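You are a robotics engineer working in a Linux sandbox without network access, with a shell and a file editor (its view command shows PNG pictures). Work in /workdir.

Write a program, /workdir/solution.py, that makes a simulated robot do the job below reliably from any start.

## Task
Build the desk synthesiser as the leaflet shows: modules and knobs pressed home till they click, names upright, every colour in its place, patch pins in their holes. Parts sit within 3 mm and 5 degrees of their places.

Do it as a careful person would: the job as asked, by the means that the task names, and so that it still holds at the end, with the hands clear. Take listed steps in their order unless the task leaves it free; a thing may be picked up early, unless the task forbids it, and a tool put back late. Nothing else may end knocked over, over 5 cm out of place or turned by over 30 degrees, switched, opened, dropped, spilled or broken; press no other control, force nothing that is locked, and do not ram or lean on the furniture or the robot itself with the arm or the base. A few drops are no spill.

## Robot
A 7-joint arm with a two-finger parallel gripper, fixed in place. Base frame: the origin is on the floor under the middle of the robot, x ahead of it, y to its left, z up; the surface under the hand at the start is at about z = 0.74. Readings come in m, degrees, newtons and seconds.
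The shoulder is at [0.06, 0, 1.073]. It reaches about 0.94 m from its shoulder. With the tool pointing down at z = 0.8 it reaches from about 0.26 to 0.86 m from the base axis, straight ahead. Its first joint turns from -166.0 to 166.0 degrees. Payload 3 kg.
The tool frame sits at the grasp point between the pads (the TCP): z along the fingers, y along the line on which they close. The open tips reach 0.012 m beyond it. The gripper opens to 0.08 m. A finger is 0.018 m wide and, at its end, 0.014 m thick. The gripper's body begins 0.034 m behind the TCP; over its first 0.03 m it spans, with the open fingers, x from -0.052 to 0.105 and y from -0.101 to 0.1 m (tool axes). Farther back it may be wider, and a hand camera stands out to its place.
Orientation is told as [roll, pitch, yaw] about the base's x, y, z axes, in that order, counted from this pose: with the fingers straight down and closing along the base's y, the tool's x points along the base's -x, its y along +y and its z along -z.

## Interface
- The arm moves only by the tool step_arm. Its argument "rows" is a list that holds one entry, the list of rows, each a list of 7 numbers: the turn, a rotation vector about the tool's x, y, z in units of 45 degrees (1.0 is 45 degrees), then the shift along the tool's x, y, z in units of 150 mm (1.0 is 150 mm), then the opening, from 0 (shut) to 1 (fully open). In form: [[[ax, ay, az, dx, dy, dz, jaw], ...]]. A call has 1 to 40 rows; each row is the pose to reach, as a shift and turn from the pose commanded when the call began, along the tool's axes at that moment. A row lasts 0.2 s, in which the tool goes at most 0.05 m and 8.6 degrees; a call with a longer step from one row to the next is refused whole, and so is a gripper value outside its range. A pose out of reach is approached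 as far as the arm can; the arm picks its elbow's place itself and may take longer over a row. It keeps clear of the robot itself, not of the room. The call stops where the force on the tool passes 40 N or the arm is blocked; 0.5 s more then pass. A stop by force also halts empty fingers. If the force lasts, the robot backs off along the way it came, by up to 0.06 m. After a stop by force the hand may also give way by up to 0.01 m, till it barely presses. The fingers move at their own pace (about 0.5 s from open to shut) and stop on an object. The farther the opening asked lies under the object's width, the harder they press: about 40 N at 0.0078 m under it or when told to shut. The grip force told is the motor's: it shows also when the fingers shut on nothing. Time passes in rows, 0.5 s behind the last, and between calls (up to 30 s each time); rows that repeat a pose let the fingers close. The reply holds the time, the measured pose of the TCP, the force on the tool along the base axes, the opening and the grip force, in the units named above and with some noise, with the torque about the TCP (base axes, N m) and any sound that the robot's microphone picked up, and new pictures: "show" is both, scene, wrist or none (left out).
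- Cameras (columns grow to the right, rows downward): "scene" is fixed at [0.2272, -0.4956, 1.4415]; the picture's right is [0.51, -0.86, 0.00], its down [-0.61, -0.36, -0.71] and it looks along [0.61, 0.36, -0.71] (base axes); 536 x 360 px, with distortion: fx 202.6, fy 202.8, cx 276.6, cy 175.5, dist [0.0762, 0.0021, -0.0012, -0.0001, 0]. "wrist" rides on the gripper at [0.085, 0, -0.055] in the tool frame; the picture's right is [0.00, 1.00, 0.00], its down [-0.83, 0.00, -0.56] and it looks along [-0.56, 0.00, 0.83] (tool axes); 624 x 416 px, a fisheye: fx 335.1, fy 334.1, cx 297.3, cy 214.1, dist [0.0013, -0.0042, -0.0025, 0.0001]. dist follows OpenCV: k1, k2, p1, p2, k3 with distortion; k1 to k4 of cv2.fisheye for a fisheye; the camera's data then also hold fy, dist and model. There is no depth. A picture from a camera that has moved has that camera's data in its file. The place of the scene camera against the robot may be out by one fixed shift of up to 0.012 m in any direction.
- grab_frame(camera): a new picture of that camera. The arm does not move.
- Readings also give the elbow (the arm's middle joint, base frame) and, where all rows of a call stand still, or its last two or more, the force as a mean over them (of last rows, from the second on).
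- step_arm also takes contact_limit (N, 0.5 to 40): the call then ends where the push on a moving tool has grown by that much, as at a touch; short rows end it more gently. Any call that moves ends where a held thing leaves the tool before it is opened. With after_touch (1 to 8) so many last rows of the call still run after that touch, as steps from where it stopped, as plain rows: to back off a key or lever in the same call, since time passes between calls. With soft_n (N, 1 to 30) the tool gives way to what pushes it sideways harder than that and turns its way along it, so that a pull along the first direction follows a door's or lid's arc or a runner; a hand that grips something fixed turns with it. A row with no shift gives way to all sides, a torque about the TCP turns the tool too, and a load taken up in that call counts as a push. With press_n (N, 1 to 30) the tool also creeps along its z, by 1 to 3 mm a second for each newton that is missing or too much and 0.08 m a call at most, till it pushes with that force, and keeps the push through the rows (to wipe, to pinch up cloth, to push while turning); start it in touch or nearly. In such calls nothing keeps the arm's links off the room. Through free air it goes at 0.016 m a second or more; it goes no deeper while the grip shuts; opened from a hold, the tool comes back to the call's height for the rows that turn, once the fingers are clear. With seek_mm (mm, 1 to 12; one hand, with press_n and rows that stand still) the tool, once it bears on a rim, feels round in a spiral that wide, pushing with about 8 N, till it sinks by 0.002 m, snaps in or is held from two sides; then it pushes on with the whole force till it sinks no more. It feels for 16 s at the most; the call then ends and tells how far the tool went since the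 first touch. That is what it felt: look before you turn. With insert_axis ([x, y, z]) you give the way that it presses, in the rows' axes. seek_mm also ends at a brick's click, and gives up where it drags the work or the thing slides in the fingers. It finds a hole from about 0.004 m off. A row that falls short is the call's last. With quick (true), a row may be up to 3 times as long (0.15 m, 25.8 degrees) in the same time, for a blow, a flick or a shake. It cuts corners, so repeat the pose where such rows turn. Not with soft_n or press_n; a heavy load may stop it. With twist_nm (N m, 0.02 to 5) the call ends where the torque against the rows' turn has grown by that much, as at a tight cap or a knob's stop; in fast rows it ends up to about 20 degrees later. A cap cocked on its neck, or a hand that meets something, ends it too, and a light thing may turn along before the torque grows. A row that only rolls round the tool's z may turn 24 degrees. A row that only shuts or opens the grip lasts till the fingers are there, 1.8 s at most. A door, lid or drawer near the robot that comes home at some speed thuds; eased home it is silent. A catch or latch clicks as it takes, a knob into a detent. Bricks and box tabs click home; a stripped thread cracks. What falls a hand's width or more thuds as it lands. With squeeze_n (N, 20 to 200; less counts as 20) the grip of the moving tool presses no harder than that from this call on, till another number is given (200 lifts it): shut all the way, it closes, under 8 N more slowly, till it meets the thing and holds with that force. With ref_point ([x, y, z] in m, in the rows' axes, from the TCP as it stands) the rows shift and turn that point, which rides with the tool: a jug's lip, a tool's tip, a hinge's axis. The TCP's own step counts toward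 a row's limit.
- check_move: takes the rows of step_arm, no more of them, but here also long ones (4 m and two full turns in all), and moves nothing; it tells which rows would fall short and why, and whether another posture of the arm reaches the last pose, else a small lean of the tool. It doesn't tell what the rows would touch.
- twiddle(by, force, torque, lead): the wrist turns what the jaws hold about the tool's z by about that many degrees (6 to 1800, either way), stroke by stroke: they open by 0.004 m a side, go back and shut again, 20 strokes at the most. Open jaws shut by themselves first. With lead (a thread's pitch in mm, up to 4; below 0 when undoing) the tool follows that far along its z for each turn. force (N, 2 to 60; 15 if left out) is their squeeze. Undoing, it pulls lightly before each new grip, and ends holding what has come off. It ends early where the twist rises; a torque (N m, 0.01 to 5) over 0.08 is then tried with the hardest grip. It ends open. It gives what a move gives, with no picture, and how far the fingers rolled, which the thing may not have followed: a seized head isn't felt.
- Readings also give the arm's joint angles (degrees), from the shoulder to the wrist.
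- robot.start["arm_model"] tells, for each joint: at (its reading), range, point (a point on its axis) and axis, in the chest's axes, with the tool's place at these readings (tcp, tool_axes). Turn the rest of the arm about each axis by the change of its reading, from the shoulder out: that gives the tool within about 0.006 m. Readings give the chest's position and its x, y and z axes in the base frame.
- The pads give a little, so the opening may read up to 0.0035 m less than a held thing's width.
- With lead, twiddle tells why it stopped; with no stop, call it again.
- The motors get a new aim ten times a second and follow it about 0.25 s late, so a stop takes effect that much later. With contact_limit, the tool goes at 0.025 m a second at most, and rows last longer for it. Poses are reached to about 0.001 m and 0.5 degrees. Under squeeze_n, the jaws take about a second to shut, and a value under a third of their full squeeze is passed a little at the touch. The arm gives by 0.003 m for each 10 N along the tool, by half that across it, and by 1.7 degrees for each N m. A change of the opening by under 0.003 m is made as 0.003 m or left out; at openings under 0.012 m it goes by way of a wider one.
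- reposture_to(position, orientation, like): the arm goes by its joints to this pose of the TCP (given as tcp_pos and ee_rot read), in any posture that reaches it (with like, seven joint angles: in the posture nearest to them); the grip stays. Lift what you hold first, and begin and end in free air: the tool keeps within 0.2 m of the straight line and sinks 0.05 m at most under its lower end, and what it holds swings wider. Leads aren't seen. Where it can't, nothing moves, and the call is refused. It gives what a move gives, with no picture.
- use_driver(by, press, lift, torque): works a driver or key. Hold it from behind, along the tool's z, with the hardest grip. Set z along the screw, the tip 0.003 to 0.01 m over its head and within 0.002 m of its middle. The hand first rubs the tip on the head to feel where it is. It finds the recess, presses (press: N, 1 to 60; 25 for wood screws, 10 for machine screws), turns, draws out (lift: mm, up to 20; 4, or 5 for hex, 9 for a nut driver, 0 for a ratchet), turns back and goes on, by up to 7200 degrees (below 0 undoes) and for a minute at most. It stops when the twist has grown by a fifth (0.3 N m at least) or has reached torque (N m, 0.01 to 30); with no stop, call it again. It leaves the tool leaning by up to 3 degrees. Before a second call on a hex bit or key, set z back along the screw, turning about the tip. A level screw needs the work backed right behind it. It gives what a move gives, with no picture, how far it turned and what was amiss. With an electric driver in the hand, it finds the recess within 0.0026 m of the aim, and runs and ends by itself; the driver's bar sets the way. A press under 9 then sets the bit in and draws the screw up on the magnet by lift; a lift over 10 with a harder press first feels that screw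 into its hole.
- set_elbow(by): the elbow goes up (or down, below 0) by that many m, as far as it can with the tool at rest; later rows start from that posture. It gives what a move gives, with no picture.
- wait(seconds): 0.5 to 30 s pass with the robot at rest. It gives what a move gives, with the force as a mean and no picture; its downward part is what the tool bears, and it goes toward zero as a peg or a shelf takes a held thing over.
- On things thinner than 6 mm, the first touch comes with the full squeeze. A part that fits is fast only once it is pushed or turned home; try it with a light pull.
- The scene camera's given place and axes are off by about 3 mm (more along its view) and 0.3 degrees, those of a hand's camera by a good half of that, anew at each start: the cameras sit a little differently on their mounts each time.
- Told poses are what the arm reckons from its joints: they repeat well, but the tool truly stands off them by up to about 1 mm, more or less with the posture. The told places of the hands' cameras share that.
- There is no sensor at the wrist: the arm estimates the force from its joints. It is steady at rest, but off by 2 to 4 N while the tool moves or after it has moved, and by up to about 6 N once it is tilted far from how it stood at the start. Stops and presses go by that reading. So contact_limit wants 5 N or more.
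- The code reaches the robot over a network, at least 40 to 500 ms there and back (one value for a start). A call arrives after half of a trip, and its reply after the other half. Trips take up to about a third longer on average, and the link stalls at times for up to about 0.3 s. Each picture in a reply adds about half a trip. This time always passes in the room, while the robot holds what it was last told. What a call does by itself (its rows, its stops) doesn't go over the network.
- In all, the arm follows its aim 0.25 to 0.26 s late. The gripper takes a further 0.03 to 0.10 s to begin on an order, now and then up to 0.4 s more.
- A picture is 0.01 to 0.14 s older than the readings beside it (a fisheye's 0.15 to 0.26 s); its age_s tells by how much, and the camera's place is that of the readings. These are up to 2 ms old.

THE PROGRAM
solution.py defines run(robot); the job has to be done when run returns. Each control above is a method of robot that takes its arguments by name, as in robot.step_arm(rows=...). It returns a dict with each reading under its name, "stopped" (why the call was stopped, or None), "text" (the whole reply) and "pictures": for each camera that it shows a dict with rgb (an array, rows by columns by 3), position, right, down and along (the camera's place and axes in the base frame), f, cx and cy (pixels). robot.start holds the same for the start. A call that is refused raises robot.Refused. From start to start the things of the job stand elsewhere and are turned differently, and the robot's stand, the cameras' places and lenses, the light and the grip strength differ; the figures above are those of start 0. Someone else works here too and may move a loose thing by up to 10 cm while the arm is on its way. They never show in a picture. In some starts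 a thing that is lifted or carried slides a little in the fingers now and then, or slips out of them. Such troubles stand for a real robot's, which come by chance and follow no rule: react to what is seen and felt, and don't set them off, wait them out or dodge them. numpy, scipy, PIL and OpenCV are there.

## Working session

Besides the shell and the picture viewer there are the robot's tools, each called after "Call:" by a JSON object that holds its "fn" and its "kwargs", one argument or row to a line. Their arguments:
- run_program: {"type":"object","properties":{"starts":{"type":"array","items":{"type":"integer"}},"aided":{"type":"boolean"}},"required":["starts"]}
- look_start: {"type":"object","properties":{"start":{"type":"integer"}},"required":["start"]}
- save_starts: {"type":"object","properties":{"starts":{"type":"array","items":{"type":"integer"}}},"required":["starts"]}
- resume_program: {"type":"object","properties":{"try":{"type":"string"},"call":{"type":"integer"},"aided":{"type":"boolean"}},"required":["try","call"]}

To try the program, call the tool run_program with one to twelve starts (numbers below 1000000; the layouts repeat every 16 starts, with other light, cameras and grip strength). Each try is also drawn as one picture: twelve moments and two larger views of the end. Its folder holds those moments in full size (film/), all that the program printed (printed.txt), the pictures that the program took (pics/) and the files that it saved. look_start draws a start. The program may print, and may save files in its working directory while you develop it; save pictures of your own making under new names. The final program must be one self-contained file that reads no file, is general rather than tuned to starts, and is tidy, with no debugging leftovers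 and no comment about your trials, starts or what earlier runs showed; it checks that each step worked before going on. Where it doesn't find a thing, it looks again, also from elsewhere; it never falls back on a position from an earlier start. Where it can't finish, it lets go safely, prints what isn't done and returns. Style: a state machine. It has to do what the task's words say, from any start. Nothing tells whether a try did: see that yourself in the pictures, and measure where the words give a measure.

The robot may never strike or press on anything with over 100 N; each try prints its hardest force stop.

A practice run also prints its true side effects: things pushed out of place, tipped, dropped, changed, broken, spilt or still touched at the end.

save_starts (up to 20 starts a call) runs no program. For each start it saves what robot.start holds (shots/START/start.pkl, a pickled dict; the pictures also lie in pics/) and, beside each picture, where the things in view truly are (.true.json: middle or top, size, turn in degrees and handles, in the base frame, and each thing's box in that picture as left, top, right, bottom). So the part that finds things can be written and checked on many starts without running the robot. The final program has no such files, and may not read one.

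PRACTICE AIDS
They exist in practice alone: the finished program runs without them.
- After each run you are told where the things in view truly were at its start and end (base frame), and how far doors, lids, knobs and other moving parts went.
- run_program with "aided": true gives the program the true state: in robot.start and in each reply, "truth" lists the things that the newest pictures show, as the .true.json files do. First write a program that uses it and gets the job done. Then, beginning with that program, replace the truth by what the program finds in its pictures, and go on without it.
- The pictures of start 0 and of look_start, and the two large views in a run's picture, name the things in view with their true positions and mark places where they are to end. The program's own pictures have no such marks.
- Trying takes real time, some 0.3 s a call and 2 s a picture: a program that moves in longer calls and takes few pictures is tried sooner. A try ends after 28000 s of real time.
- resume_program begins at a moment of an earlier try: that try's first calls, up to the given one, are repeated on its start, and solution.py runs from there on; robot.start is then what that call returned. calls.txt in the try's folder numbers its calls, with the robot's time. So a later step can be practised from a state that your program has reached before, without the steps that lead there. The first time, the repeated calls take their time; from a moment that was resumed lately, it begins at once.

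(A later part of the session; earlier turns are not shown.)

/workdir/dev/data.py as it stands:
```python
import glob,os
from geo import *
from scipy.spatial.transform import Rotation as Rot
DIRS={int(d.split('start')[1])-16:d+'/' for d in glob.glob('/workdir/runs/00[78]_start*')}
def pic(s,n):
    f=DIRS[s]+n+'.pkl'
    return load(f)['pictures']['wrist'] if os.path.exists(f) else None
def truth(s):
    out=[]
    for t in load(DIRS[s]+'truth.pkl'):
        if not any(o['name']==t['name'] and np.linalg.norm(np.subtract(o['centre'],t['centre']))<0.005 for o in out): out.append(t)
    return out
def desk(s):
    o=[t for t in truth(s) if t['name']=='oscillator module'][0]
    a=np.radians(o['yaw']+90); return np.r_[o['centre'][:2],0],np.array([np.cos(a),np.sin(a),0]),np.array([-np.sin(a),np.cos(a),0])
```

```bash
cd /workdir && cat src/50_job.py
```

```text
# ----------------------------------------------------------------------------------- the job

MOST_TRIES = 14
ENTRY = {'module': 0.027, 'knob': 0.010, 'pin': 0.013}
CLICK_FORCE = 28.0


def leaflet():
    """The seats in the order in which the leaflet fills them."""
    modules = [Seat(f'{name} module', 'module', colour, x, 0.0) for (name, colour, _), x in zip(MODULES, BAYS)]
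    knobs = [Seat(f'{place} knob of the {module.name}', 'knob', colour, module.x, y, module)
             for module, (_, _, colours) in zip(modules, MODULES)
             for place, colour, y in zip(('upper', 'lower'), colours, SHAFTS)]
    pins = [Seat(f'{colour} pin in {hole}', 'pin', colour, *HOLES[4 * 'ABCD'.index(hole[0]) + int(hole[1]) - 1])
            for colour, hole in PINS]
    return modules + knobs + pins


class Job:
    """The state machine: each state does one step, checks it and returns the next state."""

    def __init__(self, robot):
        self.arm, self.room = Arm(robot), Room()
        self.kinematics = self.arm.kinematics
        self.pilot = Pilot(self.arm, self.room)
        self.eyes = Eyes(self.pilot)
        self.seats = leaflet()
        self.views = []
        self.seat = self.part = self.grasp = self.home = self.goal = None
        self.lost_at = []
        self.failed_grasps = []
        self.seated = False
        self.clicks = self.pops = 0
        self.searches = self.reviews = self.hindrances = 0

    def run(self):
        state = self.find_case
        while state:
            try:
                state = state()
            except Slipped:
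                state = self.after_slip
            except Hindered:
                state = self.back_off

    @property
    def open_seats(self):
        return [seat for seat in self.seats if seat not in self.room.fitted]

    @property
    def wanted_modules(self):
        return [seat.colour for seat in self.open_seats if seat.kind == 'module']

    @property
    def click_owed(self):
        """Whether the part in hand has yet to click, or a latch has opened since the last check."""
        return self.arm.clicks < self.clicks + (self.seat.kind != 'pin')

    def overview(self, azimuth, outward):
        """A picture from high over this bearing, with the camera's side toward the robot or away."""
        target = np.append(self.kinematics.shoulder[:2], DESK) + (0.55 if outward else 0.68) * heading(azimuth)
        yaw, tilt = (azimuth + 180.0, 40.0) if outward else (azimuth, 15.0)
        return self.eyes.picture_from(Pose(sighting(target, yaw, tilt, 0.5), yaw, tilt))

    # Getting to know the room.

    def find_case(self):
        """Looks round till the case is in sight, then charts the desk about it."""
        glances = []
        for azimuth in (25, -10, 60, 95, -45, 130, -80):
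            glances.append(self.overview(azimuth, outward=False))
            score, case = search(glances[-1:], lambda step: draw_case(step, 0), PATCH_PANEL)[0]
            if score > 0.62:
                break
        else:
            score, case = search(glances, lambda step: draw_case(step, 0), PATCH_PANEL)[0]
        middle = self.kinematics.azimuth(case.at())
        self.views = [self.overview(middle + turn, outward=False) for turn in (-70, -35, 0, 35)]
        self.views += [self.overview(middle + turn, outward=True) for turn in (52, 17, -17, -52)]
        self.room.case = search(self.views, lambda step: draw_case(step, 0), PATCH_PANEL)[0][1]
        self.eyes.mount = fit_mount(self.views, self.room.case)
        self.room.chart(self.eyes.adjust(self.views))
        return self.calibrate

    def calibrate(self):
        """Measures the camera's mount and colour cast on the patch panel, from four sides."""
        eyes, room = self.eyes, self.room
        if not (eyes.look_at_case() or eyes.look_at_case((-0.05, 0.05))):
            return self.finish
        middle, views = room.case.at(*HOLES.mean(0)), []
        for turn, tilt, distance in ((-70, 0, 0.18), (0, 20, 0.26), (70, 10, 0.2), (170, 10, 0.2)):
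            yaws = self.kinematics.azimuth(middle) + turn + np.array([0, -20, 20, -40, 40])
            views += eyes.look(middle, distance, yaws=yaws, tilt=tilt)
        eyes.mount = fit_mount(self.views + views, room.case)
        eyes.white = panel_colour(eyes.adjust(views), room.case)
        self.views = eyes.adjust(self.views + views)
        eyes.look_at_case()
        return self.find_parts

    def find_parts(self):
        """Finds the modules, the tray, and the knobs and pins on and round it."""
        eyes, room = self.eyes, self.room
        eyes.find_modules(self.views, self.wanted_modules)
        trays = []
        for score, tray in search(self.views, draw_tray, BOARD)[:5]:
            quality, tray = fit_tray(nearest(self.views, tray.at(), 4) or self.views, replace(tray, z=RIM), 0.006)
            trays.append((score + 2 * quality - room.case.covers(tray.at(), CASE_HALF + 0.06), tray))
        tray = max(trays, key=lambda item: item[0])[1]
        close = [view for y, side in ((-0.13, 0.09), (0.0, -0.09), (0.13, 0.09))
                 for view in eyes.look(tray.at(0.0, y), 0.29, (-side, side), tray.yaw + BROADSIDE)]
        room.tray = fit_tray(close, tray, 0.003)[1]
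        self.views += close
        room.chart(self.views)
        eyes.find_small_parts(close, room.tray, 0.27)
        self.views = []
        return self.choose

    def search_again(self):
        """Looks over the desk for a missing part, from other places each time."""
        self.searches += 1
        room = self.room
        yaws = 75.0 * self.searches + np.arange(0.0, 360.0, 30.0)
        toward_tray = unit(room.tray.at(z=DESK) - room.case.at(z=DESK))
        row = room.case.at(z=DESK) + np.outer((-0.2, -0.32, 0.0, -0.44, 0.2), toward_tray)
        tray = [room.tray.at(x, y) for x, y in ((0, 0), (0, 0.15), (0, -0.15), (-0.14, 0.08), (-0.14, -0.08))]
        places = np.array([*row, *tray] if self.seat.kind == 'module' else [*tray, *row[::-1]])
        places += 0.03 * heading(130.0 * self.searches)
        tilt = 0.0 if self.seat.kind == 'module' and self.searches % 2 else 27.0
        for point in (*self.lost_at, *places[room.on_desk(places, -0.05)]):
            self.scan(point, 0.27, 0.17, yaws, tilt)
            if any(part.failures < 3 and self.plain(part) for part in self.candidates()):
                return self.choose
        self.seat.tries += 3
        return self.choose

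    @staticmethod
    def plain(part):
        """Whether the part was seen well enough to stop looking for it."""
        return part.kind != 'module' or part.quality > SURE_MODULE_QUALITY

    def scan(self, point, distance, reach, yaws=None, tilt=27.0):
        """Takes a stereo pair of this place and renews what is known of the parts there."""
        views, frame = self.eyes.look(point, distance, (-distance / 4, distance / 4), yaws, tilt), Frame(*point, 0.0)
        if self.seat.kind != 'module':
            self.eyes.follow_tray(views)
            self.eyes.find_small_parts(views, frame, reach, {self.seat.colour: 0.005 * self.seat.tries})
            return views
        self.eyes.find_modules(views, self.wanted_modules, frame, reach + 0.06)
        if not any(self.plain(part) and frame.covers(part.centre, reach + 0.06) for part in self.candidates()):
            self.eyes.find_fallen(views, self.seat.colour, frame, reach)
        return views

    # One part after the other.

    def candidates(self):
        return [part for part in self.room.loose if (part.kind, part.colour) == (self.seat.kind, self.seat.colour)]

    def choose(self):
        """Takes up the leaflet's next seat and a part for it, first one that is in the way on the case."""
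        ready = [seat for seat in self.open_seats if seat.tries < MOST_TRIES and seat.base not in self.open_seats]
        if not ready:
            return self.review
        self.seat = ready[0]
        parts = [part for part in self.candidates() if part.failures < 5]
        if not parts:
            return self.search_again
        self.part = max(parts, key=lambda part: part.quality - 0.15 * part.failures
                        + 0.4 * (part.kind != 'module' and self.room.case.covers(part.centre, CASE_HALF)))
        return self.inspect

    def inspect(self):
        """Looks closely at the chosen part, which may have been moved since it was last seen."""
        self.seat.tries += 1
        known = self.part
        yaws, tilt = 100.0 * known.failures + np.arange(0.0, 360.0, 30.0) if known.failures else None, 27.0
        if known.kind == 'module' and not known.standing:
            yaws = bearing(known.axis) + (-1) ** known.failures * np.array([20, -20, 50, -50, 80, -80, 120, -120, 180])
            tilt -= min(known.slant, 32.0)
        views = self.scan(known.centre, 0.22, 0.06, yaws, tilt)
        same = [part for part in self.candidates() if part is not known
                and np.linalg.norm(part.centre - known.centre) < 0.04]
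        if not same:
            self.room.loose = [part for part in self.room.loose if part is not known]
            if known.kind != 'module':
                self.eyes.find_small_parts(views, known.frame, 0.16)
            return self.choose
        self.part = min(same, key=lambda part: np.linalg.norm(part.centre - known.centre))
        self.part.failures = max(self.part.failures, known.failures * self.part.overlaps(known))
        for seat in self.open_seats:
            if self.part.sits_like(seat.part(self.room.case)):
                self.seat = seat
                return self.adopt
        if self.part.kind == 'module' and not self.part.standing:
            return self.inspect if known.standing else self.plan
        if self.part.kind == 'knob':
            self.eyes.find_bore(self.part, views)
        return self.plan if self.part.way_known else self.give_up_part

    def adopt(self):
        """Leaves a part that is found in its seat there, and presses it if it has to click."""
        self.room.loose.remove(self.part)
        self.home, self.seated = self.seat.part(self.room.case), True
        return self.check if self.part.kind == 'pin' else self.press_home

    def give_up_part(self):
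        self.part.failures += 1
        return self.choose

    def plan(self):
        """Chooses a grasp that leads to the seat, or else to a place where the part lies better."""
        part, planner = self.part, Planner(self.kinematics, self.room, self.part)
        module, lying = part.kind == 'module', not part.standing
        grasps = planner.grasps(part)
        if lying and not module and (part.failures or all(grasp.value < 1.2 for grasp in grasps)):
            grasps += planner.skewed_grasps(part)
        for grasp in grasps:
            grasp.value -= 0.5 * sum(grasp.pose.resembles(pose) for pose in self.failed_grasps)
        grasps.sort(key=lambda grasp: -grasp.value)
        homes = [] if module and lying else [self.seat.part(self.room.case)]
        if part.kind == 'pin' and lying:
            homes += self.room.block_homes(part)
        for least in (1.3, -np.inf):
            good = [grasp for grasp in grasps if grasp.value > least]
            for self.home in homes:
                self.grasp, self.goal = planner.direct(good, self.home)
                if self.grasp:
                    return self.grip
            self.home, self.grasp = None, planner.indirect(good if part.failures < 2 or not part.upright else [])
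            if self.grasp:
                return self.grip
            awkward = lying and not any(grasp.value > (0.2 if module else 0.8) for grasp in grasps)
            if (awkward or lying and least < 0) and part.failures < 4 and planner.nudging(part):
                return self.nudge
        return self.give_up_part

    def nudge(self):
        """Rolls a hemmed-in knob or pin into the open, or tips an overturned module back."""
        pose, shift = Planner(self.kinematics, self.room, self.part).nudging(self.part)
        self.arm.opening = FULL_OPENING if self.part.kind == 'module' else 0.0
        self.pilot.travel(pose.moved(0.016 * UP))
        self.arm.go(pose.moved(-0.001 * UP), step=0.002, contact_limit=6.0)
        self.arm.ease()
        self.arm.go(self.arm.pose.moved(shift), step=0.003, contact_limit=15.0)
        self.arm.rise(0.03)
        self.part.centre = self.part.centre + shift / 2
        return self.inspect if self.seat.tries < MOST_TRIES else self.choose

    def grip(self):
        """Closes on the part, gently if it is only to be put down again, and lifts it if its width is found."""
        arm, grasp = self.arm, self.grasp
        arm.opening = grasp.opening
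        self.failed_grasps.append(grasp.pose)
        self.pilot.travel(grasp.pose.moved(0.02 * heading(grasp.pose.yaw + 90.0, grasp.pose.bank + 90.0)))
        if arm.feel_to(grasp.pose) < 0.003:
            arm.shut(gentle=self.home is None)
            if abs(arm.width + 0.001 - grasp.width) < 0.001 + 0.07 * grasp.width:
                self.failed_grasps.pop()
                self.room.take(self.part)
                grasp.offset = ((self.part.centre - arm.place) @ arm.axes - grasp.centre) * (1, 0, 1)
                arm.held_width = arm.width
                arm.rise(0.018)
                return self.insert if self.home else self.set_down
            arm.open_to(grasp.opening)
        arm.rise(0.03)
        self.part.failures += 1
        return self.inspect if self.seat.tries < MOST_TRIES else self.choose

    def carry_to(self, pose):
        self.pilot.travel(pose, (self.part.bulk() - self.grasp.pose.place) @ self.grasp.pose.axes)

    def release(self):
        self.arm.open_to(self.grasp.width + 0.007)
        self.arm.rise(0.035)

    def as_held(self, pose):
        """The planned pose, corrected for where the fingers have truly closed on the part."""
        return pose.moved(-pose.axes @ self.grasp.offset)

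    def insert(self):
        """Brings the held part into its bay, shaft or hole, and presses what has to click."""
        arm, kind, pose = self.arm, self.part.kind, self.as_held(self.goal)
        self.carry_to(pose.moved((ENTRY[kind] + 0.007) * UP))
        found = arm.feel_to(pose.moved(0.0015 * UP)) < 0.004 or arm.seek()
        if not found or arm.place[2] - pose.place[2] > ENTRY[kind] - 0.004:
            arm.rise(0.015)
            self.part.failures += 1
            return self.set_down
        if kind != 'pin' and self.click_owed:
            arm.press(CLICK_FORCE)
        self.release()
        if not self.room.case.covers(self.home.centre, CASE_HALF):
            return self.left_at(self.home)
        self.seated = False
        return self.press_home if self.click_owed else self.check

    def press_home(self):
        """Presses the part with the shut fingertips till it clicks; after a pop also those near it."""
        arm = self.arm
        parts = [seat.part(self.room.case) for seat in (self.seat, *self.room.fitted) if seat.kind != 'pin']
        parts.sort(key=lambda part: np.linalg.norm(part.centre - self.home.centre))
        arm.shut()
        for part in parts[:6 if arm.pops > self.pops else 1]:
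            if self.click_owed:
                pose = Planner(self.kinematics, self.room).touching(part.crown, arm.pose.yaw)
                self.pilot.travel(pose.moved((ENTRY[part.kind] + 0.007) * UP))
                arm.feel_to(pose)
                arm.press(30.0, rows=10)
                arm.rise(0.02)
        return self.check

    def check(self):
        """Looks whether the part is in its place, and where the case now stands."""
        views = self.eyes.look_at_case() or self.eyes.look_at_case((-0.05, 0.05))
        clicked = self.seat.kind != 'pin' and not self.click_owed
        self.clicks, self.pops = self.arm.clicks, self.arm.pops
        if clicked or self.seated or views and self.eyes.in_place(views, self.seat.part(self.room.case)):
            self.room.fitted.append(self.seat)
            self.lost_at = []
        else:
            self.lost_at = [self.home.centre]
            self.scan(self.home.centre, 0.22, 0.12)
        return self.choose

    def set_down(self):
        """Puts the held part down where it suits the next grasp, or else where it came from."""
        resting = Planner(self.kinematics, self.room).resting(self.grasp)
        pose, part = resting[:2] if resting else (self.grasp.pose, self.part)
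        pose = self.as_held(pose)
        self.carry_to(pose.moved(ENTRY[part.kind] * UP))
        self.arm.feel_to(pose)
        self.arm.ease()
        self.release()
        if self.home:
            self.eyes.look_at_case()
        return self.left_at(part)

    def left_at(self, part):
        failures = self.part.failures if self.home else (self.part.failures + 1) * self.part.upright
        self.part = replace(part, failures=failures)
        self.room.loose.append(self.part)
        return self.inspect if self.seat.tries < MOST_TRIES else self.choose

    # Mishaps, and the end.

    def after_slip(self):
        """Looks for the part that has left the fingers, a little way back along their path."""
        back = (self.grasp.pose.place - self.arm.place)[:2]
        under = np.append(self.arm.place[:2] + unit(back) * min(0.07, np.linalg.norm(back)), DESK)
        self.lost_at = [under]
        self.arm.rise(0.04)
        self.arm.rest(8)
        self.scan(under, 0.27, 0.17)
        return self.choose

    def back_off(self):
        """Frees the hand after a move that failed, puts down what it holds and tries anew."""
        self.hindrances += 1
        if self.hindrances > 12:
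            return self.finish
        self.arm.rise(0.04)
        if self.arm.held_width:
            return self.set_down
        if self.seat is None:
            return self.find_case
        self.seat.tries += 1
        return self.give_up_part if self.part else self.choose

    def review(self):
        """Looks over the work once more, and goes back to what is not in its place."""
        self.reviews += 1
        views = self.eyes.look_at_case((-0.05, 0.05))
        amiss = [seat for seat in self.room.fitted if views and seat.kind == 'pin'
                 and not self.eyes.in_place(views, seat.part(self.room.case))]
        self.room.fitted = [seat for seat in self.room.fitted if seat not in amiss]
        self.lost_at = [seat.part(self.room.case).centre for seat in amiss]
        for seat in self.open_seats:
            seat.tries = min(seat.tries, MOST_TRIES // 2)
        for part in self.room.loose:
            part.failures = min(part.failures, 1)
        return self.choose if self.open_seats and self.reviews < 3 else self.finish

    def finish(self):
        """Leaves the hand open and clear of the desk, and tells what is not done."""
        for seat in self.open_seats:
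            print(f'Not done: the {seat.name}.')
        try:
            if self.arm.held_width:
                self.arm.feel_to(self.arm.pose.at_height(DESK + 0.012))
            self.arm.open_to(self.arm.width + 0.01)
            self.arm.go(self.arm.pose.at_height(max(self.arm.place[2], DESK + 0.25)))
        except (Slipped, Hindered):
            print('The hand could not be drawn back.')


def run(robot):
    Job(robot).run()
```

```bash
cd /workdir && cat dev/rp.py dev/ds.py dev/tail.py dev/lg.sh; ls dev
```

```text
"""Offline access to a debug run: R=Run('016_start35'); R.view(n), R.room()."""
from ds import *
import glob, json
class Run:
    def __init__(s, name):
        s.d = glob.glob(f'/workdir/runs/*{name}')[-1] + '/'; s.calls = pickle.load(open(s.d + 'calls.pkl', 'rb')); s.st = pickle.load(open(s.d + 'state.pkl', 'rb'))
        s.pics = [i for i, c in enumerate(s.calls) if i and not isinstance(c[2], str) and c[2].get('pictures')]
        s.files = dict(zip(s.pics, sorted(glob.glob(s.d + 'pics/*_wrist.png'), key=lambda f: int(os.path.basename(f).split('_')[0]))[1:]))
        s.K = Kinematics(s.calls[0][2])
    def reply(s, n):
        r = dict(s.calls[n][2]); r['pictures'] = {k: dict(v) for k, v in r['pictures'].items()}
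        if n in s.files: r['pictures']['wrist']['rgb'] = cv2.imread(s.files[n])[..., ::-1].copy()
        return r
    def view(s, n):
        r = s.reply(n); v = View(r['pictures']['wrist'], r['grip_width']); v.correct(s.st['mount']); v.name = n
        if s.st['white'] is not None: v.balance(s.st['white'])
        return v
    def views(s, a, b): return [s.view(n) for n in s.pics if a <= n <= b]
    def room(s):
        r = Room(); r.desk, r.furniture = s.st["desk"], s.st["furniture"]; r.unknown = ~np.any([look_up(r.desk, o * area_points(DESK, .004), .004) for o in (1, 1.2, 1.5)], 0); r.case = Frame(*s.st['case']); r.tray = s.st['tray'] is not None and Frame(*s.st['tray']) or None; return r
    def eyes(s):
        e = Eyes.__new__(Eyes); e.room = s.room(); e.kinematics = s.K; return e
def roommap(room, txt=''):
    z = cv2.dilate(Relief(room).heights, np.ones((3, 3)))[::4, ::4]
    col = cv2.applyColorMap(np.clip((z - 0.70) / 0.3 * 255, 0, 255).astype(np.uint8), cv2.COLORMAP_JET)[..., ::-1].copy()
    h, w = room.desk.shape; col = col[:h, :w]; col[(room.desk == 0) & (z[:h, :w] < .741)] = 0
    im = np.transpose(col, (1, 0, 2))[::-1, ::-1].astype(np.uint8).copy()[20:300, 40:440]; cv2.putText(im, txt, (2, 14), 0, .5, (255, 255, 255)); return im
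import data, pickle, os, time, sys
from sol import *
from geo import save
np.set_printoptions(suppress=True, precision=4, linewidth=200)
def view(s, n, mount=None):
    f = data.DIRS[s] + n + '.pkl'
    if not os.path.exists(f): return None
    r = data.load(f); v = View(r['pictures']['wrist'], r['grip_width']); v.name = n
    if mount is not None: v.correct(mount)
    return v
def views(s, pre, mount=None):
    return [v for v in (view(s, f'{p}{i}', mount) for p in pre.split() for i in range(6)) if v is not None]
truth = data.truth
CAL = pickle.load(open('/workdir/dev/cal.pkl', 'rb')) if os.path.exists('/workdir/dev/cal.pkl') else {}
_W={}
def wviews(s, pre):
    m,row=CAL[s]
    if s not in _W: _W[s]=panel_colour(views(s,'cal',m),Frame(*row))
    V=views(s,pre,m)
    for v in V: v.balance(_W[s])
    return V
TRAY = pickle.load(open('/workdir/dev/tray2.pkl', 'rb'))
def draw_part(v, im, p, k=1, o=(0, 0), col=(255, 0, 255)):
    pts, _ = cylinder_edges(v, p.centre[None], p.axis[None], RADIUS[p.kind], LENGTH[p.kind])
    for u in (v.project(pts[0]) - o + .5) * k - .5: cv2.circle(im, tuple(np.round(u).astype(int).tolist()), 1, col, -1)
    if p.kind == 'pin':
        u = (v.project(p.centre + p.axis * 0.023) - o + .5) * k - .5; cv2.circle(im, tuple(np.round(u).astype(int).tolist()), 2, (0, 255, 255), -1)
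def chip(v, p, txt='', half=24, k=2, draw=True):
    u = np.round(v.project(p.centre)).astype(int); o = u - half
    im = np.pad(v.rgb, ((half, half), (half, half), (0, 0)))[u[1]:u[1] + 2 * half, u[0]:u[0] + 2 * half]
    if im.shape[:2] != (2 * half, 2 * half): im = np.zeros((2 * half, 2 * half, 3))
    im = cv2.resize(im.astype(np.uint8), None, fx=k, fy=k, interpolation=cv2.INTER_CUBIC)
    if draw: draw_part(v, im, p, k, o)
    cv2.putText(im, txt, (1, 10), 0, .36, (0, 0, 255)); return im
def sheet(ims, n=15, f='/workdir/v/a.png'):
    ims = list(ims)
    while len(ims) % n: ims.append(ims[0] * 0)
    save(f, np.vstack([np.hstack(ims[i:i + n]) for i in range(0, len(ims), n)]))


# ---- dev tail ----
import pickle, time, traceback, functools
np.set_printoptions(suppress=True, precision=4, linewidth=200)
LOG, NOTES = [], []
QUIET = ('clock', 'tcp_pos', 'ee_rot', 'wrist_force', 'moment', 'grip_width', 'finger_force', 'joint angles', 'elbow', 'chest position', 'chest axes', 'mean force', "joints allow a turn about the tool's z of")
def strip(r):
    r = dict(r); r['pictures'] = {k: {a: b for a, b in v.items() if a != 'rgb'} for k, v in r.get('pictures', {}).items()}; return r
class Proxy:
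    def __init__(s, robot):
        s.r, s.start, s.Refused, s.calls = robot, robot.start, robot.Refused, [('start', {}, strip(robot.start))]
    def __getattr__(s, name):
        def call(**kw):
            try: r = getattr(s.r, name)(**kw)
            except s.Refused as e:
                s.calls.append((name, kw, str(e))); LOG.append(f'    #{len(s.calls)-1} REFUSED {e}'); raise
            s.calls.append((name, kw, strip(r)))
            extra = [l for l in r['text'].split('\n') if l.split(':')[0] not in QUIET and 'picture' not in l[:12]]
            o = ' '.join(f'{k}={v}' for k, v in kw.items() if k in ('contact_limit', 'press_n', 'seek_mm')) + (' PIC' if r.get('pictures') else '')
            LOG.append(f"    #{len(s.calls)-1} {name[:4]} n{len(kw.get('rows',[[]])[0])} {o} t{r['clock']:.0f} {r['tcp_pos']} F{r['wrist_force']} w{r['grip_width']} {r['stopped'] or ''} {' | '.join(extra)[:260]}")
            return r
        return call
def pp(p): return p and f'{p.colour} {p.kind} {p.centre.round(4)} ax{p.axis.round(2)} q{p.quality:.2f} f{p.failures}' + (f' slant {p.slant:.0f} yaw {p.frame.yaw:.0f}' if p.kind == 'module' else '')
def traced(name, fn):
    @functools.wraps(fn)
    def g(self, *a, **k):
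        LOG.append(f'{name} [{self.seat and self.seat.name} try {self.seat and self.seat.tries}]'); t0 = time.process_time()
        if name in ('after_slip', 'back_off', 'search_again', 'press_home', 'give_up_part', 'nudge', 'adopt'): NOTES.append(f'{name}@{len(self.arm.robot.calls)}')
        try: r = fn(self, *a, **k)
        except (Slipped, Hindered) as e: LOG.append(f'  !! {e!r}'); raise
        if name in ('inspect', 'choose'): LOG.append(f'  part {pp(self.part)}')
        if name == 'inspect' and r.__name__ == 'choose': NOTES.append(f'gone@{len(self.arm.robot.calls)}')
        if name == 'grip' and r.__name__ == 'inspect': NOTES.append(f'missed@{len(self.arm.robot.calls)}')
        if name == 'insert' and r.__name__ == 'set_down': NOTES.append(f'noentry@{len(self.arm.robot.calls)}')
        if name == 'insert': LOG.append(f'  held off{self.grasp.offset.round(4)}')
        if name == 'check' and self.seat not in self.room.fitted: NOTES.append(f'unseen@{len(self.arm.robot.calls)}')
        if name == 'plan' and self.grasp: g_ = self.grasp; LOG.append(f'  grasp {g_.pose.place.round(4)} yaw {g_.pose.yaw:.0f} tilt {g_.pose.tilt:.0f} bank {g_.pose.bank:.0f} open {g_.opening:.3f} c{g_.centre.round(4)} lean {g_.lean:.0f} v{g_.value:.2f} -> {self.home and self.home.centre}')
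        if name in ('calibrate', 'check'): LOG.append(f'  case {self.room.case.row} mount {self.eyes.mount}')
        if name in ('find_parts', 'search_again', 'after_slip'): LOG.append(f'  tray {self.room.tray.row}'); LOG.extend('  loose ' + pp(p) for p in sorted(self.room.loose, key=lambda p: (p.kind, p.colour)))
        if time.process_time() - t0 > 4: LOG.append(f'  cpu {time.process_time() - t0:.0f}')
        return r
    return g
for _n in 'find_case calibrate find_parts search_again choose inspect adopt give_up_part plan nudge grip insert press_home check set_down after_slip back_off review finish'.split():
    if hasattr(Job, _n): setattr(Job, _n, traced(_n, getattr(Job, _n)))
_unwind = Pilot.unwind
def _u(self, goal): NOTES.append(f'unwind@{len(self.arm.robot.calls)}'); return _unwind(self, goal)
Pilot.unwind = _u
_ft = Eyes.follow_tray
def _f(self, views):
    old = self.room.tray; _ft(self, views)
    if self.room.tray is not old: LOG.append(f'  tray shifted {(self.room.tray.row - old.row).round(4)}')
Eyes.follow_tray = _f
def run(robot):
    px = Proxy(robot); job = Job(px); t0 = time.time()
    try: job.run()
    except Exception: LOG.append(traceback.format_exc()); print(traceback.format_exc()[-700:])
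    open('log.txt', 'w').write('\n'.join(LOG) + '\n'); pickle.dump(px.calls, open('calls.pkl', 'wb'))
    pickle.dump(dict(mount=job.eyes.mount, white=job.eyes.white, desk=job.room.desk, furniture=job.room.furniture, case=job.room.case and job.room.case.row, tray=job.room.tray and job.room.tray.row), open('state.pkl', 'wb'))
    print('fitted', len(job.room.fitted), 'calls', len(px.calls), 'real', round(time.time() - t0), 'MB', __import__('resource').getrusage(0).ru_maxrss // 1024, 'pops', job.arm.pops, *NOTES[:25])
#!/bin/sh
# lg.sh run first last: log lines between two call numbers
awk -v a=$2 -v b=$3 '/^    #/{n=substr($1,2)+0} n>=a-1&&n<=b' runs/*$1/log.txt | grep -v '^  loose' | sed -E 's/stopped in row ([0-9]+): ([^;]{0,40})[^|]*/S\1:\2/; s/contact_limit/cl/; s/stops so far[^|]*//; s/\| stopped in row.*//' | cut -c1-${4:-170}
__pycache__
a.py
build.sh
cal.pkl
cc005.pkl
data.py
dev_chart.py
dr.py
drop_tail.py
ds.py
e1.py
e2.py
e3.py
e4.py
ed.py
el_tail.py
geo.py
gt6.pkl
ins.py
keep018.py
kin.py
lg.sh
lib0.py
m1.py
m2.py
m6.py
m7.py
mis_tail.py
mkres.py
mont.py
parts.pkl
rp.py
sol.py
stops.sh
t1.py
t2.py
t3.py
t4.py
t5.py
t6.py
t_bias.py
t_bore.py
t_cal.py
t_cal2.py
t_case.py
t_chart.py
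t_chart2.py
t_chart3.py
t_cmd.py
t_col.py
t_edge.py
t_f.py
t_f2.py
t_f3.py
t_f4.py
t_f5.py
t_ins.py
t_link.py
t_m10.py
t_m11.py
t_m6a.py
t_m6b.py
t_m6c.py
t_m7.py
t_m8.py
t_m9.py
t_mod.py
t_or.py
t_p1.py
t_p64.py
t_p64b.py
t_p64c.py
t_parts.py
t_pin.py
t_plan.py
t_room.py
t_room2.py
t_room3.py
t_room4.py
t_small.py
t_survey.py
t_sw.py
t_tray.py
t_tray2.py
t_unk.py
tail.py
tray.pkl
tray2.pkl
var.py
```

```bash
cd /workdir && cat src/48_hand.py; cat dev/t_small.py
```

```text
# ------------------------------------------------------------------- travelling and looking

LEAST_QUALITY = {'cream': 0.42, 'black': 0.48, 'red': 0.45, 'yellow': 0.45, 'green': 0.45}
LEAST_MODULE_QUALITY = 0.55
LEAST_FALLEN_QUALITY = 0.5
SURE_MODULE_QUALITY = 0.62
BORE_DARKNESS = 0.13
BROADSIDE = np.array([90, -90, 60, -60, 120, -120, 0, 180])


class Pilot:
    """Takes the hand through the room, clear of all that is known to be there."""

    def __init__(self, arm, room):
        self.arm, self.room, self.kinematics = arm, room, arm.kinematics

    def travel(self, goal, load=None, show='none'):
        """Goes to a pose, by feel where the room is uncharted; load outlines a held thing in the tool's frame."""
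        relief = Relief(self.room)
        path = self.route(goal, relief, load)
        if path is None and self.arm.elbow_sags():
            self.arm.lift_elbow()
            path = self.route(goal, relief, load)
        if path is None:
            self.unwind(goal)
            path = self.route(goal, relief, load)
        if path is None:
            raise Hindered('there is no way there')
        path.append(path[-1])
        doubts = relief.doubt(np.array([pose.place for pose in path]), np.array([pose.axes for pose in path]))
        for doubtful, stretch in itertools.groupby(range(len(path)), lambda row: doubts[row] > 0):
            poses = [path[row] for row in stretch]
            care = {'contact_limit': 12.0} if doubtful else {}
            if not self.arm.run(poses, show if poses[-1] is path[-1] else 'none', **care):
                if doubtful and self.arm.reply['stopped']:
                    self.room.shun(self.arm.place)
                raise Hindered('the hand was stopped on its way')

    def unwind(self, goal):
        """Draws the hand up and in, and there takes a posture that suits the goal."""
        start, kinematics = self.arm.pose, self.kinematics
        inward = replace(start, place=kinematics.shoulder + 0.5 * heading(kinematics.azimuth(start.place)))
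        inward = inward.at_height(DESK + 0.36)
        self.arm.go(start.at_height(max(start.place[2], DESK + 0.25)))
        self.arm.go(inward)
        turn = kinematics.azimuth(inward.place) - kinematics.azimuth(goal.place)
        self.arm.reposture(Pose(inward.place, goal.yaw + turn, goal.tilt / 2))

    def route(self, goal, relief, load):
        """Poses to the goal that the arm can follow, with the turn made where it is able to."""
        start, kinematics = self.arm.pose, self.kinematics
        swing = (kinematics.azimuth(goal.place) - kinematics.azimuth(start.place)
                 - math.degrees(kinematics.posture_for(goal)[6] - self.arm.joints[6]))
        goal = replace(goal, yaw=start.yaw + swing + wrap(goal.yaw - start.yaw - swing))
        middle = (start.place + goal.place) / 2
        inward = middle + (0.55 - kinematics.radius(middle)) * heading(kinematics.azimuth(middle))
        for via in (None, goal.place, start.place, middle, inward):
            turning = [] if via is None else [replace(start, place=via), replace(goal, place=via)]
            corners = [start, *turning, goal]
            level = [start] + [pose for a, b in zip(corners, corners[1:]) for pose in line(a, b, 0.04)]
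            cruise = self.lifted(level, relief, load)
            path = cruise[1:]
            if cruise[0].place[2] > start.place[2]:
                path = line(start, cruise[0], 0.025) + path
            if cruise[-1].place[2] > goal.place[2] + 0.001:
                path += cruise[-1:] + line(cruise[-1], goal, 0.025)
            postures = kinematics.follow(self.arm.joints, path)
            if postures is not None and self.arm_clear(postures, goal, relief):
                return path
        return None

    def arm_clear(self, postures, goal, relief):
        """Whether the arm keeps clear on its way, and at the goal has the room that was planned."""
        postures = np.vstack([postures, self.kinematics.posture_for(goal)])
        *way, arrived, planned = relief.headroom(self.kinematics.links(postures))
        return min(way) >= min(0.008, way[0] - 0.002) and arrived > min(0.045, planned - 0.008)

    def lifted(self, poses, relief, load):
        """The poses raised so that the hand and its load pass over everything."""
        places, axes = np.array([pose.place for pose in poses]), np.array([pose.axes for pose in poses])
        points = np.concatenate([*(part[::5] for part in finger_points(self.arm.opening, self.arm.opening)),
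                                 np.zeros((0, 3)) if load is None else load])
        needed = np.max([relief.floor(places, axes, points, 0.02) + 0.012,
                         DESK + 0.045 - (points @ axes.transpose(0, 2, 1))[..., 2].min(1),
                         relief.wary_floor(places, axes) + 0.015,
                         relief.floor(places, axes, np.concatenate([BODY[::2], FLANGE]), 0.02) + 0.012], 0)
        apart = np.abs(np.subtract.outer(*[np.arange(len(poses))] * 2))
        heights = np.maximum(places[:, 2], (needed - 0.012 * np.maximum(apart - 1, 0)).max(1))
        return [pose.at_height(z) for pose, z in zip(poses, heights)]


def sighting(target, yaw, tilt, distance):
    """The tool's place that has the target in the middle of the picture, at this distance."""
    return target - tool_axes(yaw, tilt) @ (CAMERA + distance * SIGHT)


def nearest(views, point, count):
    """So many of the views that show the point and its surroundings, the nearest first."""
    showing = [view for view in views if view.sees(point + 0.013 * heading(np.arange(0, 360, 60))).all()]
    return sorted(showing, key=lambda view: np.linalg.norm(view.position - point))[:count]


class Eyes:
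    """Takes pictures with the hand camera and keeps the room's list of loose parts."""

    def __init__(self, pilot):
        self.pilot, self.arm, self.room, self.kinematics = pilot, pilot.arm, pilot.room, pilot.kinematics
        self.mount = np.zeros(6)
        self.white = None

    def adjust(self, views):
        for view in views:
            view.correct(self.mount)
            if self.white is not None:
                view.balance(self.white)
        return views

    def picture_from(self, pose, tidy=True):
        """A picture from this pose; with tidy, an elbow that has sagged is lifted first."""
        self.arm.opening = FULL_OPENING
        self.pilot.travel(pose, show='wrist')
        if tidy and self.arm.elbow_sags():
            self.arm.lift_elbow()
            self.arm.rest(show='wrist')
        return self.adjust([View(self.arm.reply['pictures']['wrist'], self.arm.width)])[0]

    def look(self, target, distance, sides=(0.0,), yaws=None, tilt=27.0):
        """Pictures of the target, stepping aside by these lengths; yaws come in order of liking."""
        kinematics, planner = self.kinematics, Planner(self.kinematics, self.room)
        if yaws is None:
            yaws = self.arm.pose.yaw + np.arange(0.0, 360.0, 30.0)
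            yaws = yaws[np.argsort(np.abs(kinematics.roll(target, yaws) - math.degrees(self.arm.joints[6])))]
        yaw, side = lattice(yaws, sides).T
        axes = tool_axes(yaw, tilt)
        for back in np.arange(0.0, 0.3, 0.05):
            places = sighting(target - back * heading(kinematics.azimuth(target)), yaw, tilt, distance)
            places += side[:, None] * axes[:, :, 1]
            lowest = planner.relief.lowest(places, axes, FULL_OPENING, FULL_OPENING, 0.02)
            rise = np.maximum(0, lowest + 0.03 - places[:, 2])
            places[:, 2] += rise
            worth = (planner.comfort(places, axes) - 15 * rise).reshape(len(yaws), -1).min(1)
            if np.isfinite(worth).any():
                first = len(sides) * (worth - 0.04 * np.arange(len(yaws))).argmax()
                return [self.picture_from(Pose(places[first + k], yaw[first], tilt), k == 0) for k in range(len(sides))]
        raise Hindered('there is no place to look from')

    def look_at_case(self, sides=(0.0,)):
        """Pictures of the whole case, from which its pose is brought up to date."""
        case = self.room.case
        views = self.look(case.at(0.02, 0.0), 0.25, sides, case.yaw + BROADSIDE)
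        fitted = fit_case(views, case, 0.005)
        if fitted is None:
            modules = sum(seat.kind == 'module' for seat in self.room.fitted)
            _, rough = search(views, lambda step: draw_case(step, modules), PATCH_PANEL)[0]
            fitted = fit_case(views, rough, 0.009)
        if fitted is not None:
            self.room.case = fit_case(views, fitted, 0.002) or fitted
        return views if fitted else None

    def follow_tray(self, views):
        """Brings the tray's pose up to date, if the views show enough of it and it has been shifted."""
        tray = self.room.tray
        edges = (outline(TRAY_HALF, 0.02)[0], outline(BLOCK_HALF, 0.01)[0] + (0, BLOCK_Y))
        if all(np.mean([view.sees(spread(tray.row, edge)) for view in views]) > 0.5 for edge in edges):
            quality, shifted = fit_tray(views, tray, 0.008)
            if quality > fit_tray(views, tray, 0.0)[0] + 0.09:
                self.room.tray = shifted

    def note(self, found, stale):
        """Takes the found parts into the list, in place of the stale ones and of their doubles."""
        known = self.room.loose
        taken = [seat.part(self.room.case) for seat in self.room.fitted]
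        self.room.loose = [part for part in known if part not in stale]
        for part in sorted(found, key=lambda part: -part.quality):
            if any(part.overlaps(other) for other in taken):
                continue
            taken.append(part)
            part.failures = max([old.failures for old in known if part.overlaps(old)], default=0)
            self.room.loose = [old for old in self.room.loose if not part.overlaps(old)] + [part]
            self.room.clear_round(part)

    def find_modules(self, views, colours, frame=None, reach=1.0):
        """Lists the modules of these colours that lie about level within reach of the frame."""
        frame, found = frame or self.room.case, []
        for colour in colours:
            seeds = []
            for _, seed in module_seeds(views, colour):
                if (self.room.on_desk(seed.at(), 0.12) and frame.covers(seed.at(), reach) and len(seeds) < 4
                        and all(np.linalg.norm(seed.at() - other.at()) > 0.03 for other in seeds)
                        and not self.room.case.covers(seed.at(), CASE_HALF)):
                    seeds.append(seed)
            for seed in seeds:
                near = nearest(views, seed.at(), 3)
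                if len(near) >= 2:
                    found.append(fit_module(near, colour, np.append(seed.row, (0, 0)), 0.006))
        found = [module for module in found if module.quality > LEAST_MODULE_QUALITY and self.may_rest(module)]
        stale = [part for part in self.room.loose if part.kind == 'module' and frame.covers(part.centre, 0.05)]
        self.note(found, stale)

    def find_fallen(self, views, colour, frame, reach):
        """Lists the module of this colour within reach of the frame, however and wherever it lies."""
        seeds, found = fallen_seeds(views, colour, frame, reach, self.room.case), []
        for _ in range(5):
            normals = module_axes(seeds)[:, :, 2]
            alike = (np.linalg.norm(seeds[:, :3] - seeds[0, :3], axis=1) < 0.015) & (normals @ normals[0] > 0.85)
            found.append(fit_module(views, colour, seeds[alike][:10], 0.005))
            seeds = seeds if alike.all() else seeds[~alike]
        best = max(found, key=lambda module: module.quality - (not self.may_rest(module)))
        best = max(best, fit_module(views, colour, best.row, 0.002), key=lambda module: module.quality)
        if best.quality > LEAST_FALLEN_QUALITY and self.may_rest(best):
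            self.note([best], [])

    def may_rest(self, module):
        """Whether a module could lie there: over the desk, neither in it nor in the case's walls."""
        near = self.room.on_desk(module.centre, 0.12 if module.quality > SURE_MODULE_QUALITY else 0.04)
        return near and -0.005 < module.foot - DESK < 0.065 and not self.room.inside_case(module.bulk()).any()

    def find_small_parts(self, views, frame, reach, leniency=()):
        """Lists the loose knobs and pins within reach of the frame, and drops those gone from its middle."""
        found = []
        for colour, seed in part_seeds(views, frame, np.array([reach, reach]) + 0.02):
            near = nearest(views, seed, 3)
            if len(near) >= 2 and frame.covers(seed, reach) and self.room.on_desk(seed, 0.02):
                part = fit_part(near, colour, seed, self.room.ground_under(seed))
                least = LEAST_QUALITY[colour] + 0.1 * self.room.case.covers(part.centre, CASE_HALF)
                if part.quality + dict(leniency).get(colour, 0.0) > least and self.settle(part, views):
                    found.append(part)
        self.note(found, [part for part in self.room.loose if part.kind != 'module'
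                          and frame.covers(part.centre, 0.05) and len(nearest(views, part.centre, 2)) == 2])

    def settle(self, part, views):
        """Sets a part on what lies under it and tells its ends apart; whether it rests there at all."""
        ground = self.room.ground_under(part.centre)
        beside = part.centre + np.outer(np.linspace(-0.024, 0.024, 17), part.axis)
        level = all(self.room.ground_under(point) == ground for point in beside)
        if abs(part.axis[2]) < (0.2 if level else 0.06):
            part.axis = heading(bearing(part.axis))
        gap = part.foot - ground
        if gap < (0.006 if level else 0.002) and (part.standing or abs(part.axis[2]) < 0.1):
            toward = np.mean([unit(view.position - part.centre) for view in nearest(views, part.centre, 3) or views], 0)
            part.centre = part.centre - gap * toward / toward[2]
        if part.standing:
            part.axis = UP if part.kind == 'pin' and not self.room.hole_at(part.centre) else -UP
        elif part.kind == 'pin':
            part.axis = part.axis * math.copysign(1, tip_lead(nearest(views, part.centre, 3) or views, part))
        part.way_known = part.kind == 'pin'
        return -0.006 < gap < (0.004 if part.standing else 0.012)

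    def find_bore(self, knob, views):
        """Points the knob's axis at its bored end, looking along it if it lies on its side."""
        if not knob.standing:
            yaws = bearing(knob.axis) + np.array([0, 180, 20, -20, 160, -160, 40, -40, 140, -140])
            views = self.look(knob.centre, 0.17, yaws=yaws, tilt=-8.0)
        for end in (1, -1):
            darkness = [value for value in (bore_darkness(view, knob, end) for view in views) if value is not None]
            if darkness:
                knob.axis = knob.axis * (end if np.mean(darkness) > BORE_DARKNESS else -end)
                knob.way_known = True
                return

    def in_place(self, views, home):
        """Whether the views show the part at its home, rather than lying on it or not at all."""
        def score(rows, slack):
            return cylinder_score(views, home.kind, home.colour, rows, slack)

        if home.kind == 'module':
            seen = fit_module(views, home.colour, home.row, 0.001)
            return seen.quality > LEAST_FALLEN_QUALITY and np.linalg.norm(seen.centre - home.centre) < 0.003
        low = home.centre - (LENGTH[home.kind] / 2 - RADIUS[home.kind]) * UP
        _, lying = climb(score, [(*low, yaw, 0) for yaw in range(0, 180, 15)], (0.004, 0.004, 0, 15, 0), slack=0.001)
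        _, standing = climb(score, (*home.centre, 0, 90), (0.0005, 0.0005, 0.0005, 0, 0), rounds=5, count=40)
        return standing > max(lying, LEAST_QUALITY[home.colour] + 0.1)
from t_chart2 import *
WANT={('cream','knob'):3,('black','knob'):3,('red','knob'):3,('red','pin'):2,('yellow','pin'):2,('green','pin'):2}
def one(st):
    try: R=Run(st); V,C=true_survey(R,False)
    except Exception as e: return None
    room=R.room(); e=R.eyes(); e.room=room
    L=open(R.d+'log.txt').read().split('\n'); room.tray=Frame(*[float(x) for x in [l for l in L if l.startswith('  tray [')][0][8:-1].split()])
    e.find_small_parts(C,room.tray,0.27)
    return st,[(p.colour,p.kind,p.centre,p.quality) for p in room.loose]
if __name__=='__main__':
    runs=sorted(os.path.basename(d[:-1]) for d in glob.glob('/workdir/runs/0[12]*/') if os.path.exists(d+'state.pkl') and os.path.basename(d[:-1])>'017')
    runs=list({r.split('_')[1]:r for r in runs if r[:3]!='019' and r[:3]!='021'}.values())
    res=[r for r in Pool(2).map(one,runs,1) if r]; pickle.dump(res,open(f'/tmp/small_{sys.argv[1]}.pkl','wb'))
    for st,P in res:
        d={k:sum((p[0],p[1])==k for p in P)-n for k,n in WANT.items()}
        print(st[-2:],'cr',*[f'{q*100:.0f}' for q in sorted([p[3] for p in P if p[0]=='cream'],reverse=True)],*[f'{k[0][:3]}{k[1][0]}{v:+d}' for k,v in d.items() if v and k[0]!='cream'],end=' | ')
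```

```bash
cd /workdir && grep -v '^    #' runs/030_start130/log.txt | grep -n -i 'red pin\|red knob' | cut -c1-150 | head -70; grep 'PIC' runs/030_start130/log.txt | awk '{print $1}' | tr '\n' ' '
```

```text
13:  loose red knob [ 0.6731 -0.0042  0.7545] ax[-0. -0. -1.] q0.78 f0
14:  loose red knob [0.668  0.0515 0.7545] ax[-0. -0. -1.] q0.78 f0
15:  loose red knob [0.5554 0.0398 0.7545] ax[-0. -0. -1.] q0.74 f0
16:  loose red knob [0.8093 0.0606 0.748 ] ax[0.76 0.65 0.  ] q0.72 f0
24:  loose red pin [0.7476 0.2523 0.746 ] ax[-0.45  0.89  0.  ] q0.75 f0
84:  part red knob [ 0.6731 -0.0042  0.7545] ax[-0. -0. -1.] q0.78 f0
86:  part red knob [ 0.6724 -0.0035  0.7545] ax[-0. -0. -1.] q0.78 f0
161:  part red knob [0.6675 0.0519 0.7545] ax[-0. -0. -1.] q0.79 f0
163:  part red knob [0.6679 0.0516 0.7545] ax[-0. -0. -1.] q0.79 f0
172:  part red knob [0.5554 0.0398 0.7545] ax[-0. -0. -1.] q0.74 f0
174:  part red knob [0.5552 0.0402 0.7545] ax[-0. -0. -1.] q0.78 f0
183:  part red pin [0.7476 0.2523 0.746 ] ax[-0.45  0.89  0.  ] q0.75 f0
184:inspect [red pin in A1 try 0]
185:  part red pin [0.7479 0.2531 0.746 ] ax[-0.45  0.89  0.  ] q0.77 f0
186:plan [red pin in A1 try 1]
188:grip [red pin in A1 try 1]
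189:insert [red pin in A1 try 1]
191:check [red pin in A1 try 1]
193:choose [red pin in A1 try 1]
194:  part red pin [0.7479 0.2531 0.746 ] ax[-0.45  0.89  0.  ] q0.77 f0
195:search_again [red pin in C2 try 0]
199:  loose red pin [0.8095 0.0612 0.746 ] ax[-0.79 -0.62 -0.  ] q0.71 f0
202:choose [red pin in C2 try 0]
203:  part red pin [0.8095 0.0612 0.746 ] ax[-0.79 -0.62 -0.  ] q0.71 f0
204:inspect [red pin in C2 try 0]
205:  part red pin [0.8095 0.0612 0.746 ] ax[-0.79 -0.62 -0.  ] q0.71 f0
206:choose [red pin in C2 try 1]
207:  part red pin [0.8095 0.0612 0.746 ] ax[-0.79 -0.62 -0.  ] q0.71 f0
208:search_again [red pin in C2 try 1]
212:  loose red pin [0.809  0.0607 0.746 ] ax[-0.75 -0.66 -0.  ] q0.72 f0
216:choose [red pin in C2 try 1]
217:  part red pin [0.809  0.0607 0.746 ] ax[-0.75 -0.66 -0.  ] q0.72 f0
218:inspect [red pin in C2 try 1]
219:  part red pin [0.809  0.0607 0.746 ] ax[-0.75 -0.66 -0.  ] q0.72 f0
220:choose [red pin in C2 try 2]
221:  part red pin [0.809  0.0607 0.746 ] ax[-0.75 -0.66 -0.  ] q0.72 f0
222:search_again [red pin in C2 try 2]
226:  loose red pin [0.8099 0.0615 0.746 ] ax[-0.78 -0.63 -0.  ] q0.73 f0
229:choose [red pin in C2 try 2]
230:  part red pin [0.8099 0.0615 0.746 ] ax[-0.78 -0.63 -0.  ] q0.73 f0
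231:inspect [red pin in C2 try 2]
232:  part red pin [0.8099 0.0615 0.746 ] ax[-0.78 -0.63 -0.  ] q0.73 f0
233:choose [red pin in C2 try 3]
234:  part red pin [0.8099 0.0615 0.746 ] ax[-0.78 -0.63 -0.  ] q0.73 f0
235:search_again [red pin in C2 try 3]
239:  loose red pin [0.8093 0.0613 0.746 ] ax[-0.76 -0.65 -0.  ] q0.73 f0
243:choose [red pin in C2 try 3]
244:  part red pin [0.8093 0.0613 0.746 ] ax[-0.76 -0.65 -0.  ] q0.73 f0
245:inspect [red pin in C2 try 3]
246:  part red pin [0.8093 0.0613 0.746 ] ax[-0.76 -0.65 -0.  ] q0.73 f0
247:choose [red pin in C2 try 4]
248:  part red pin [0.8093 0.0613 0.746 ] ax[-0.76 -0.65 -0.  ] q0.73 f0
249:search_again [red pin in C2 try 4]
251:  loose red knob [0.8092 0.0616 0.748 ] ax[0.73 0.68 0.  ] q0.71 f0
259:choose [red pin in C2 try 7]
260:  part red pin [0.8093 0.0613 0.746 ] ax[-0.76 -0.65 -0.  ] q0.73 f0
261:search_again [red pin in C2 try 7]
266:  loose red pin [0.8099 0.0621 0.746 ] ax[-0.77 -0.64 -0.  ] q0.72 f0
270:choose [red pin in C2 try 7]
271:  part red pin [0.8099 0.0621 0.746 ] ax[-0.77 -0.64 -0.  ] q0.72 f0
272:inspect [red pin in C2 try 7]
273:  part red pin [0.8099 0.0621 0.746 ] ax[-0.77 -0.64 -0.  ] q0.72 f0
274:choose [red pin in C2 try 8]
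275:  part red pin [0.8099 0.0621 0.746 ] ax[-0.77 -0.64 -0.  ] q0.72 f0
276:search_again [red pin in C2 try 8]
278:  loose red knob [ 0.7661 -0.1045  0.7476] ax[0.59 0.78 0.21] q0.41 f0
281:  loose red pin [0.809  0.0602 0.746 ] ax[-0.73 -0.69 -0.  ] q0.70 f0
282:  loose red pin [ 0.7382 -0.1308  0.746 ] ax[0.6 0.8 0. ] q0.47 f0
287:choose [red pin in C2 try 8]
288:  part red pin [0.809  0.0602 0.746 ] ax[-0.73 -0.69 -0.  ] q0.70 f0
#1 #2 #3 #4 #5 #6 #7 #9 #10 #12 #13 #15 #16 #18 #19 #21 #22 #23 #24 #25 #26 #27 #28 #30 #31 #32 #33 #34 #36 #37 #49 #50 #51 #63 #64 #66 #67 #79 #80 #81 #93 #94 #96 #97 #108 #109 #111 #112 #124 #126 #127 #139 #140 #141 #153 #154 #155 #167 #168 #169 #179 #180 #181 #194 #195 #196 #208 #209 #210 #222 #223 #225 #226 #238 #239 #241 #242 #251 #253 #254 #256 #257 #258 #260 #261 #262 #263 #264 #266 #267 #268 #270 #271 #272 #273 #275 #276 #277 #278 #279 #280 #281 #282 #283 #284 #285 #286 #287 #288 #289 #290 #291 #292 #293 #295 #297 #298 #299 #300 #301 #302 #303 #304 #305 #306 #307 #308 #309 #310 #311 #313 #317 #318 #319 #320 #321 #322 #323 #325 #326 #327 #328 #329 #330 #332 #334 #335 #336 #337 #338 #339 #340 #341 #342 #352 #353 #363 #365 #366 #368 #369 #378 #380 #381 #391 #393 #394 #396 #397 #408 #410 #411 #420 #421 #423 #424 #433 #435 #436 #445 #446 #447 #448 #452 #453 #455 #456 #457 #459 #460 #461 #462 #463 #465 #466 #467 #468 #469 #470 #471 #473 #474 #475 #476 #477 #478 #479 #480 #481 #482 #483 #484 #485 #486 #487 #488 #489 #490 #491 #492 #503 #504 #505 #507 #508 #517 #519 #520 #521 
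```

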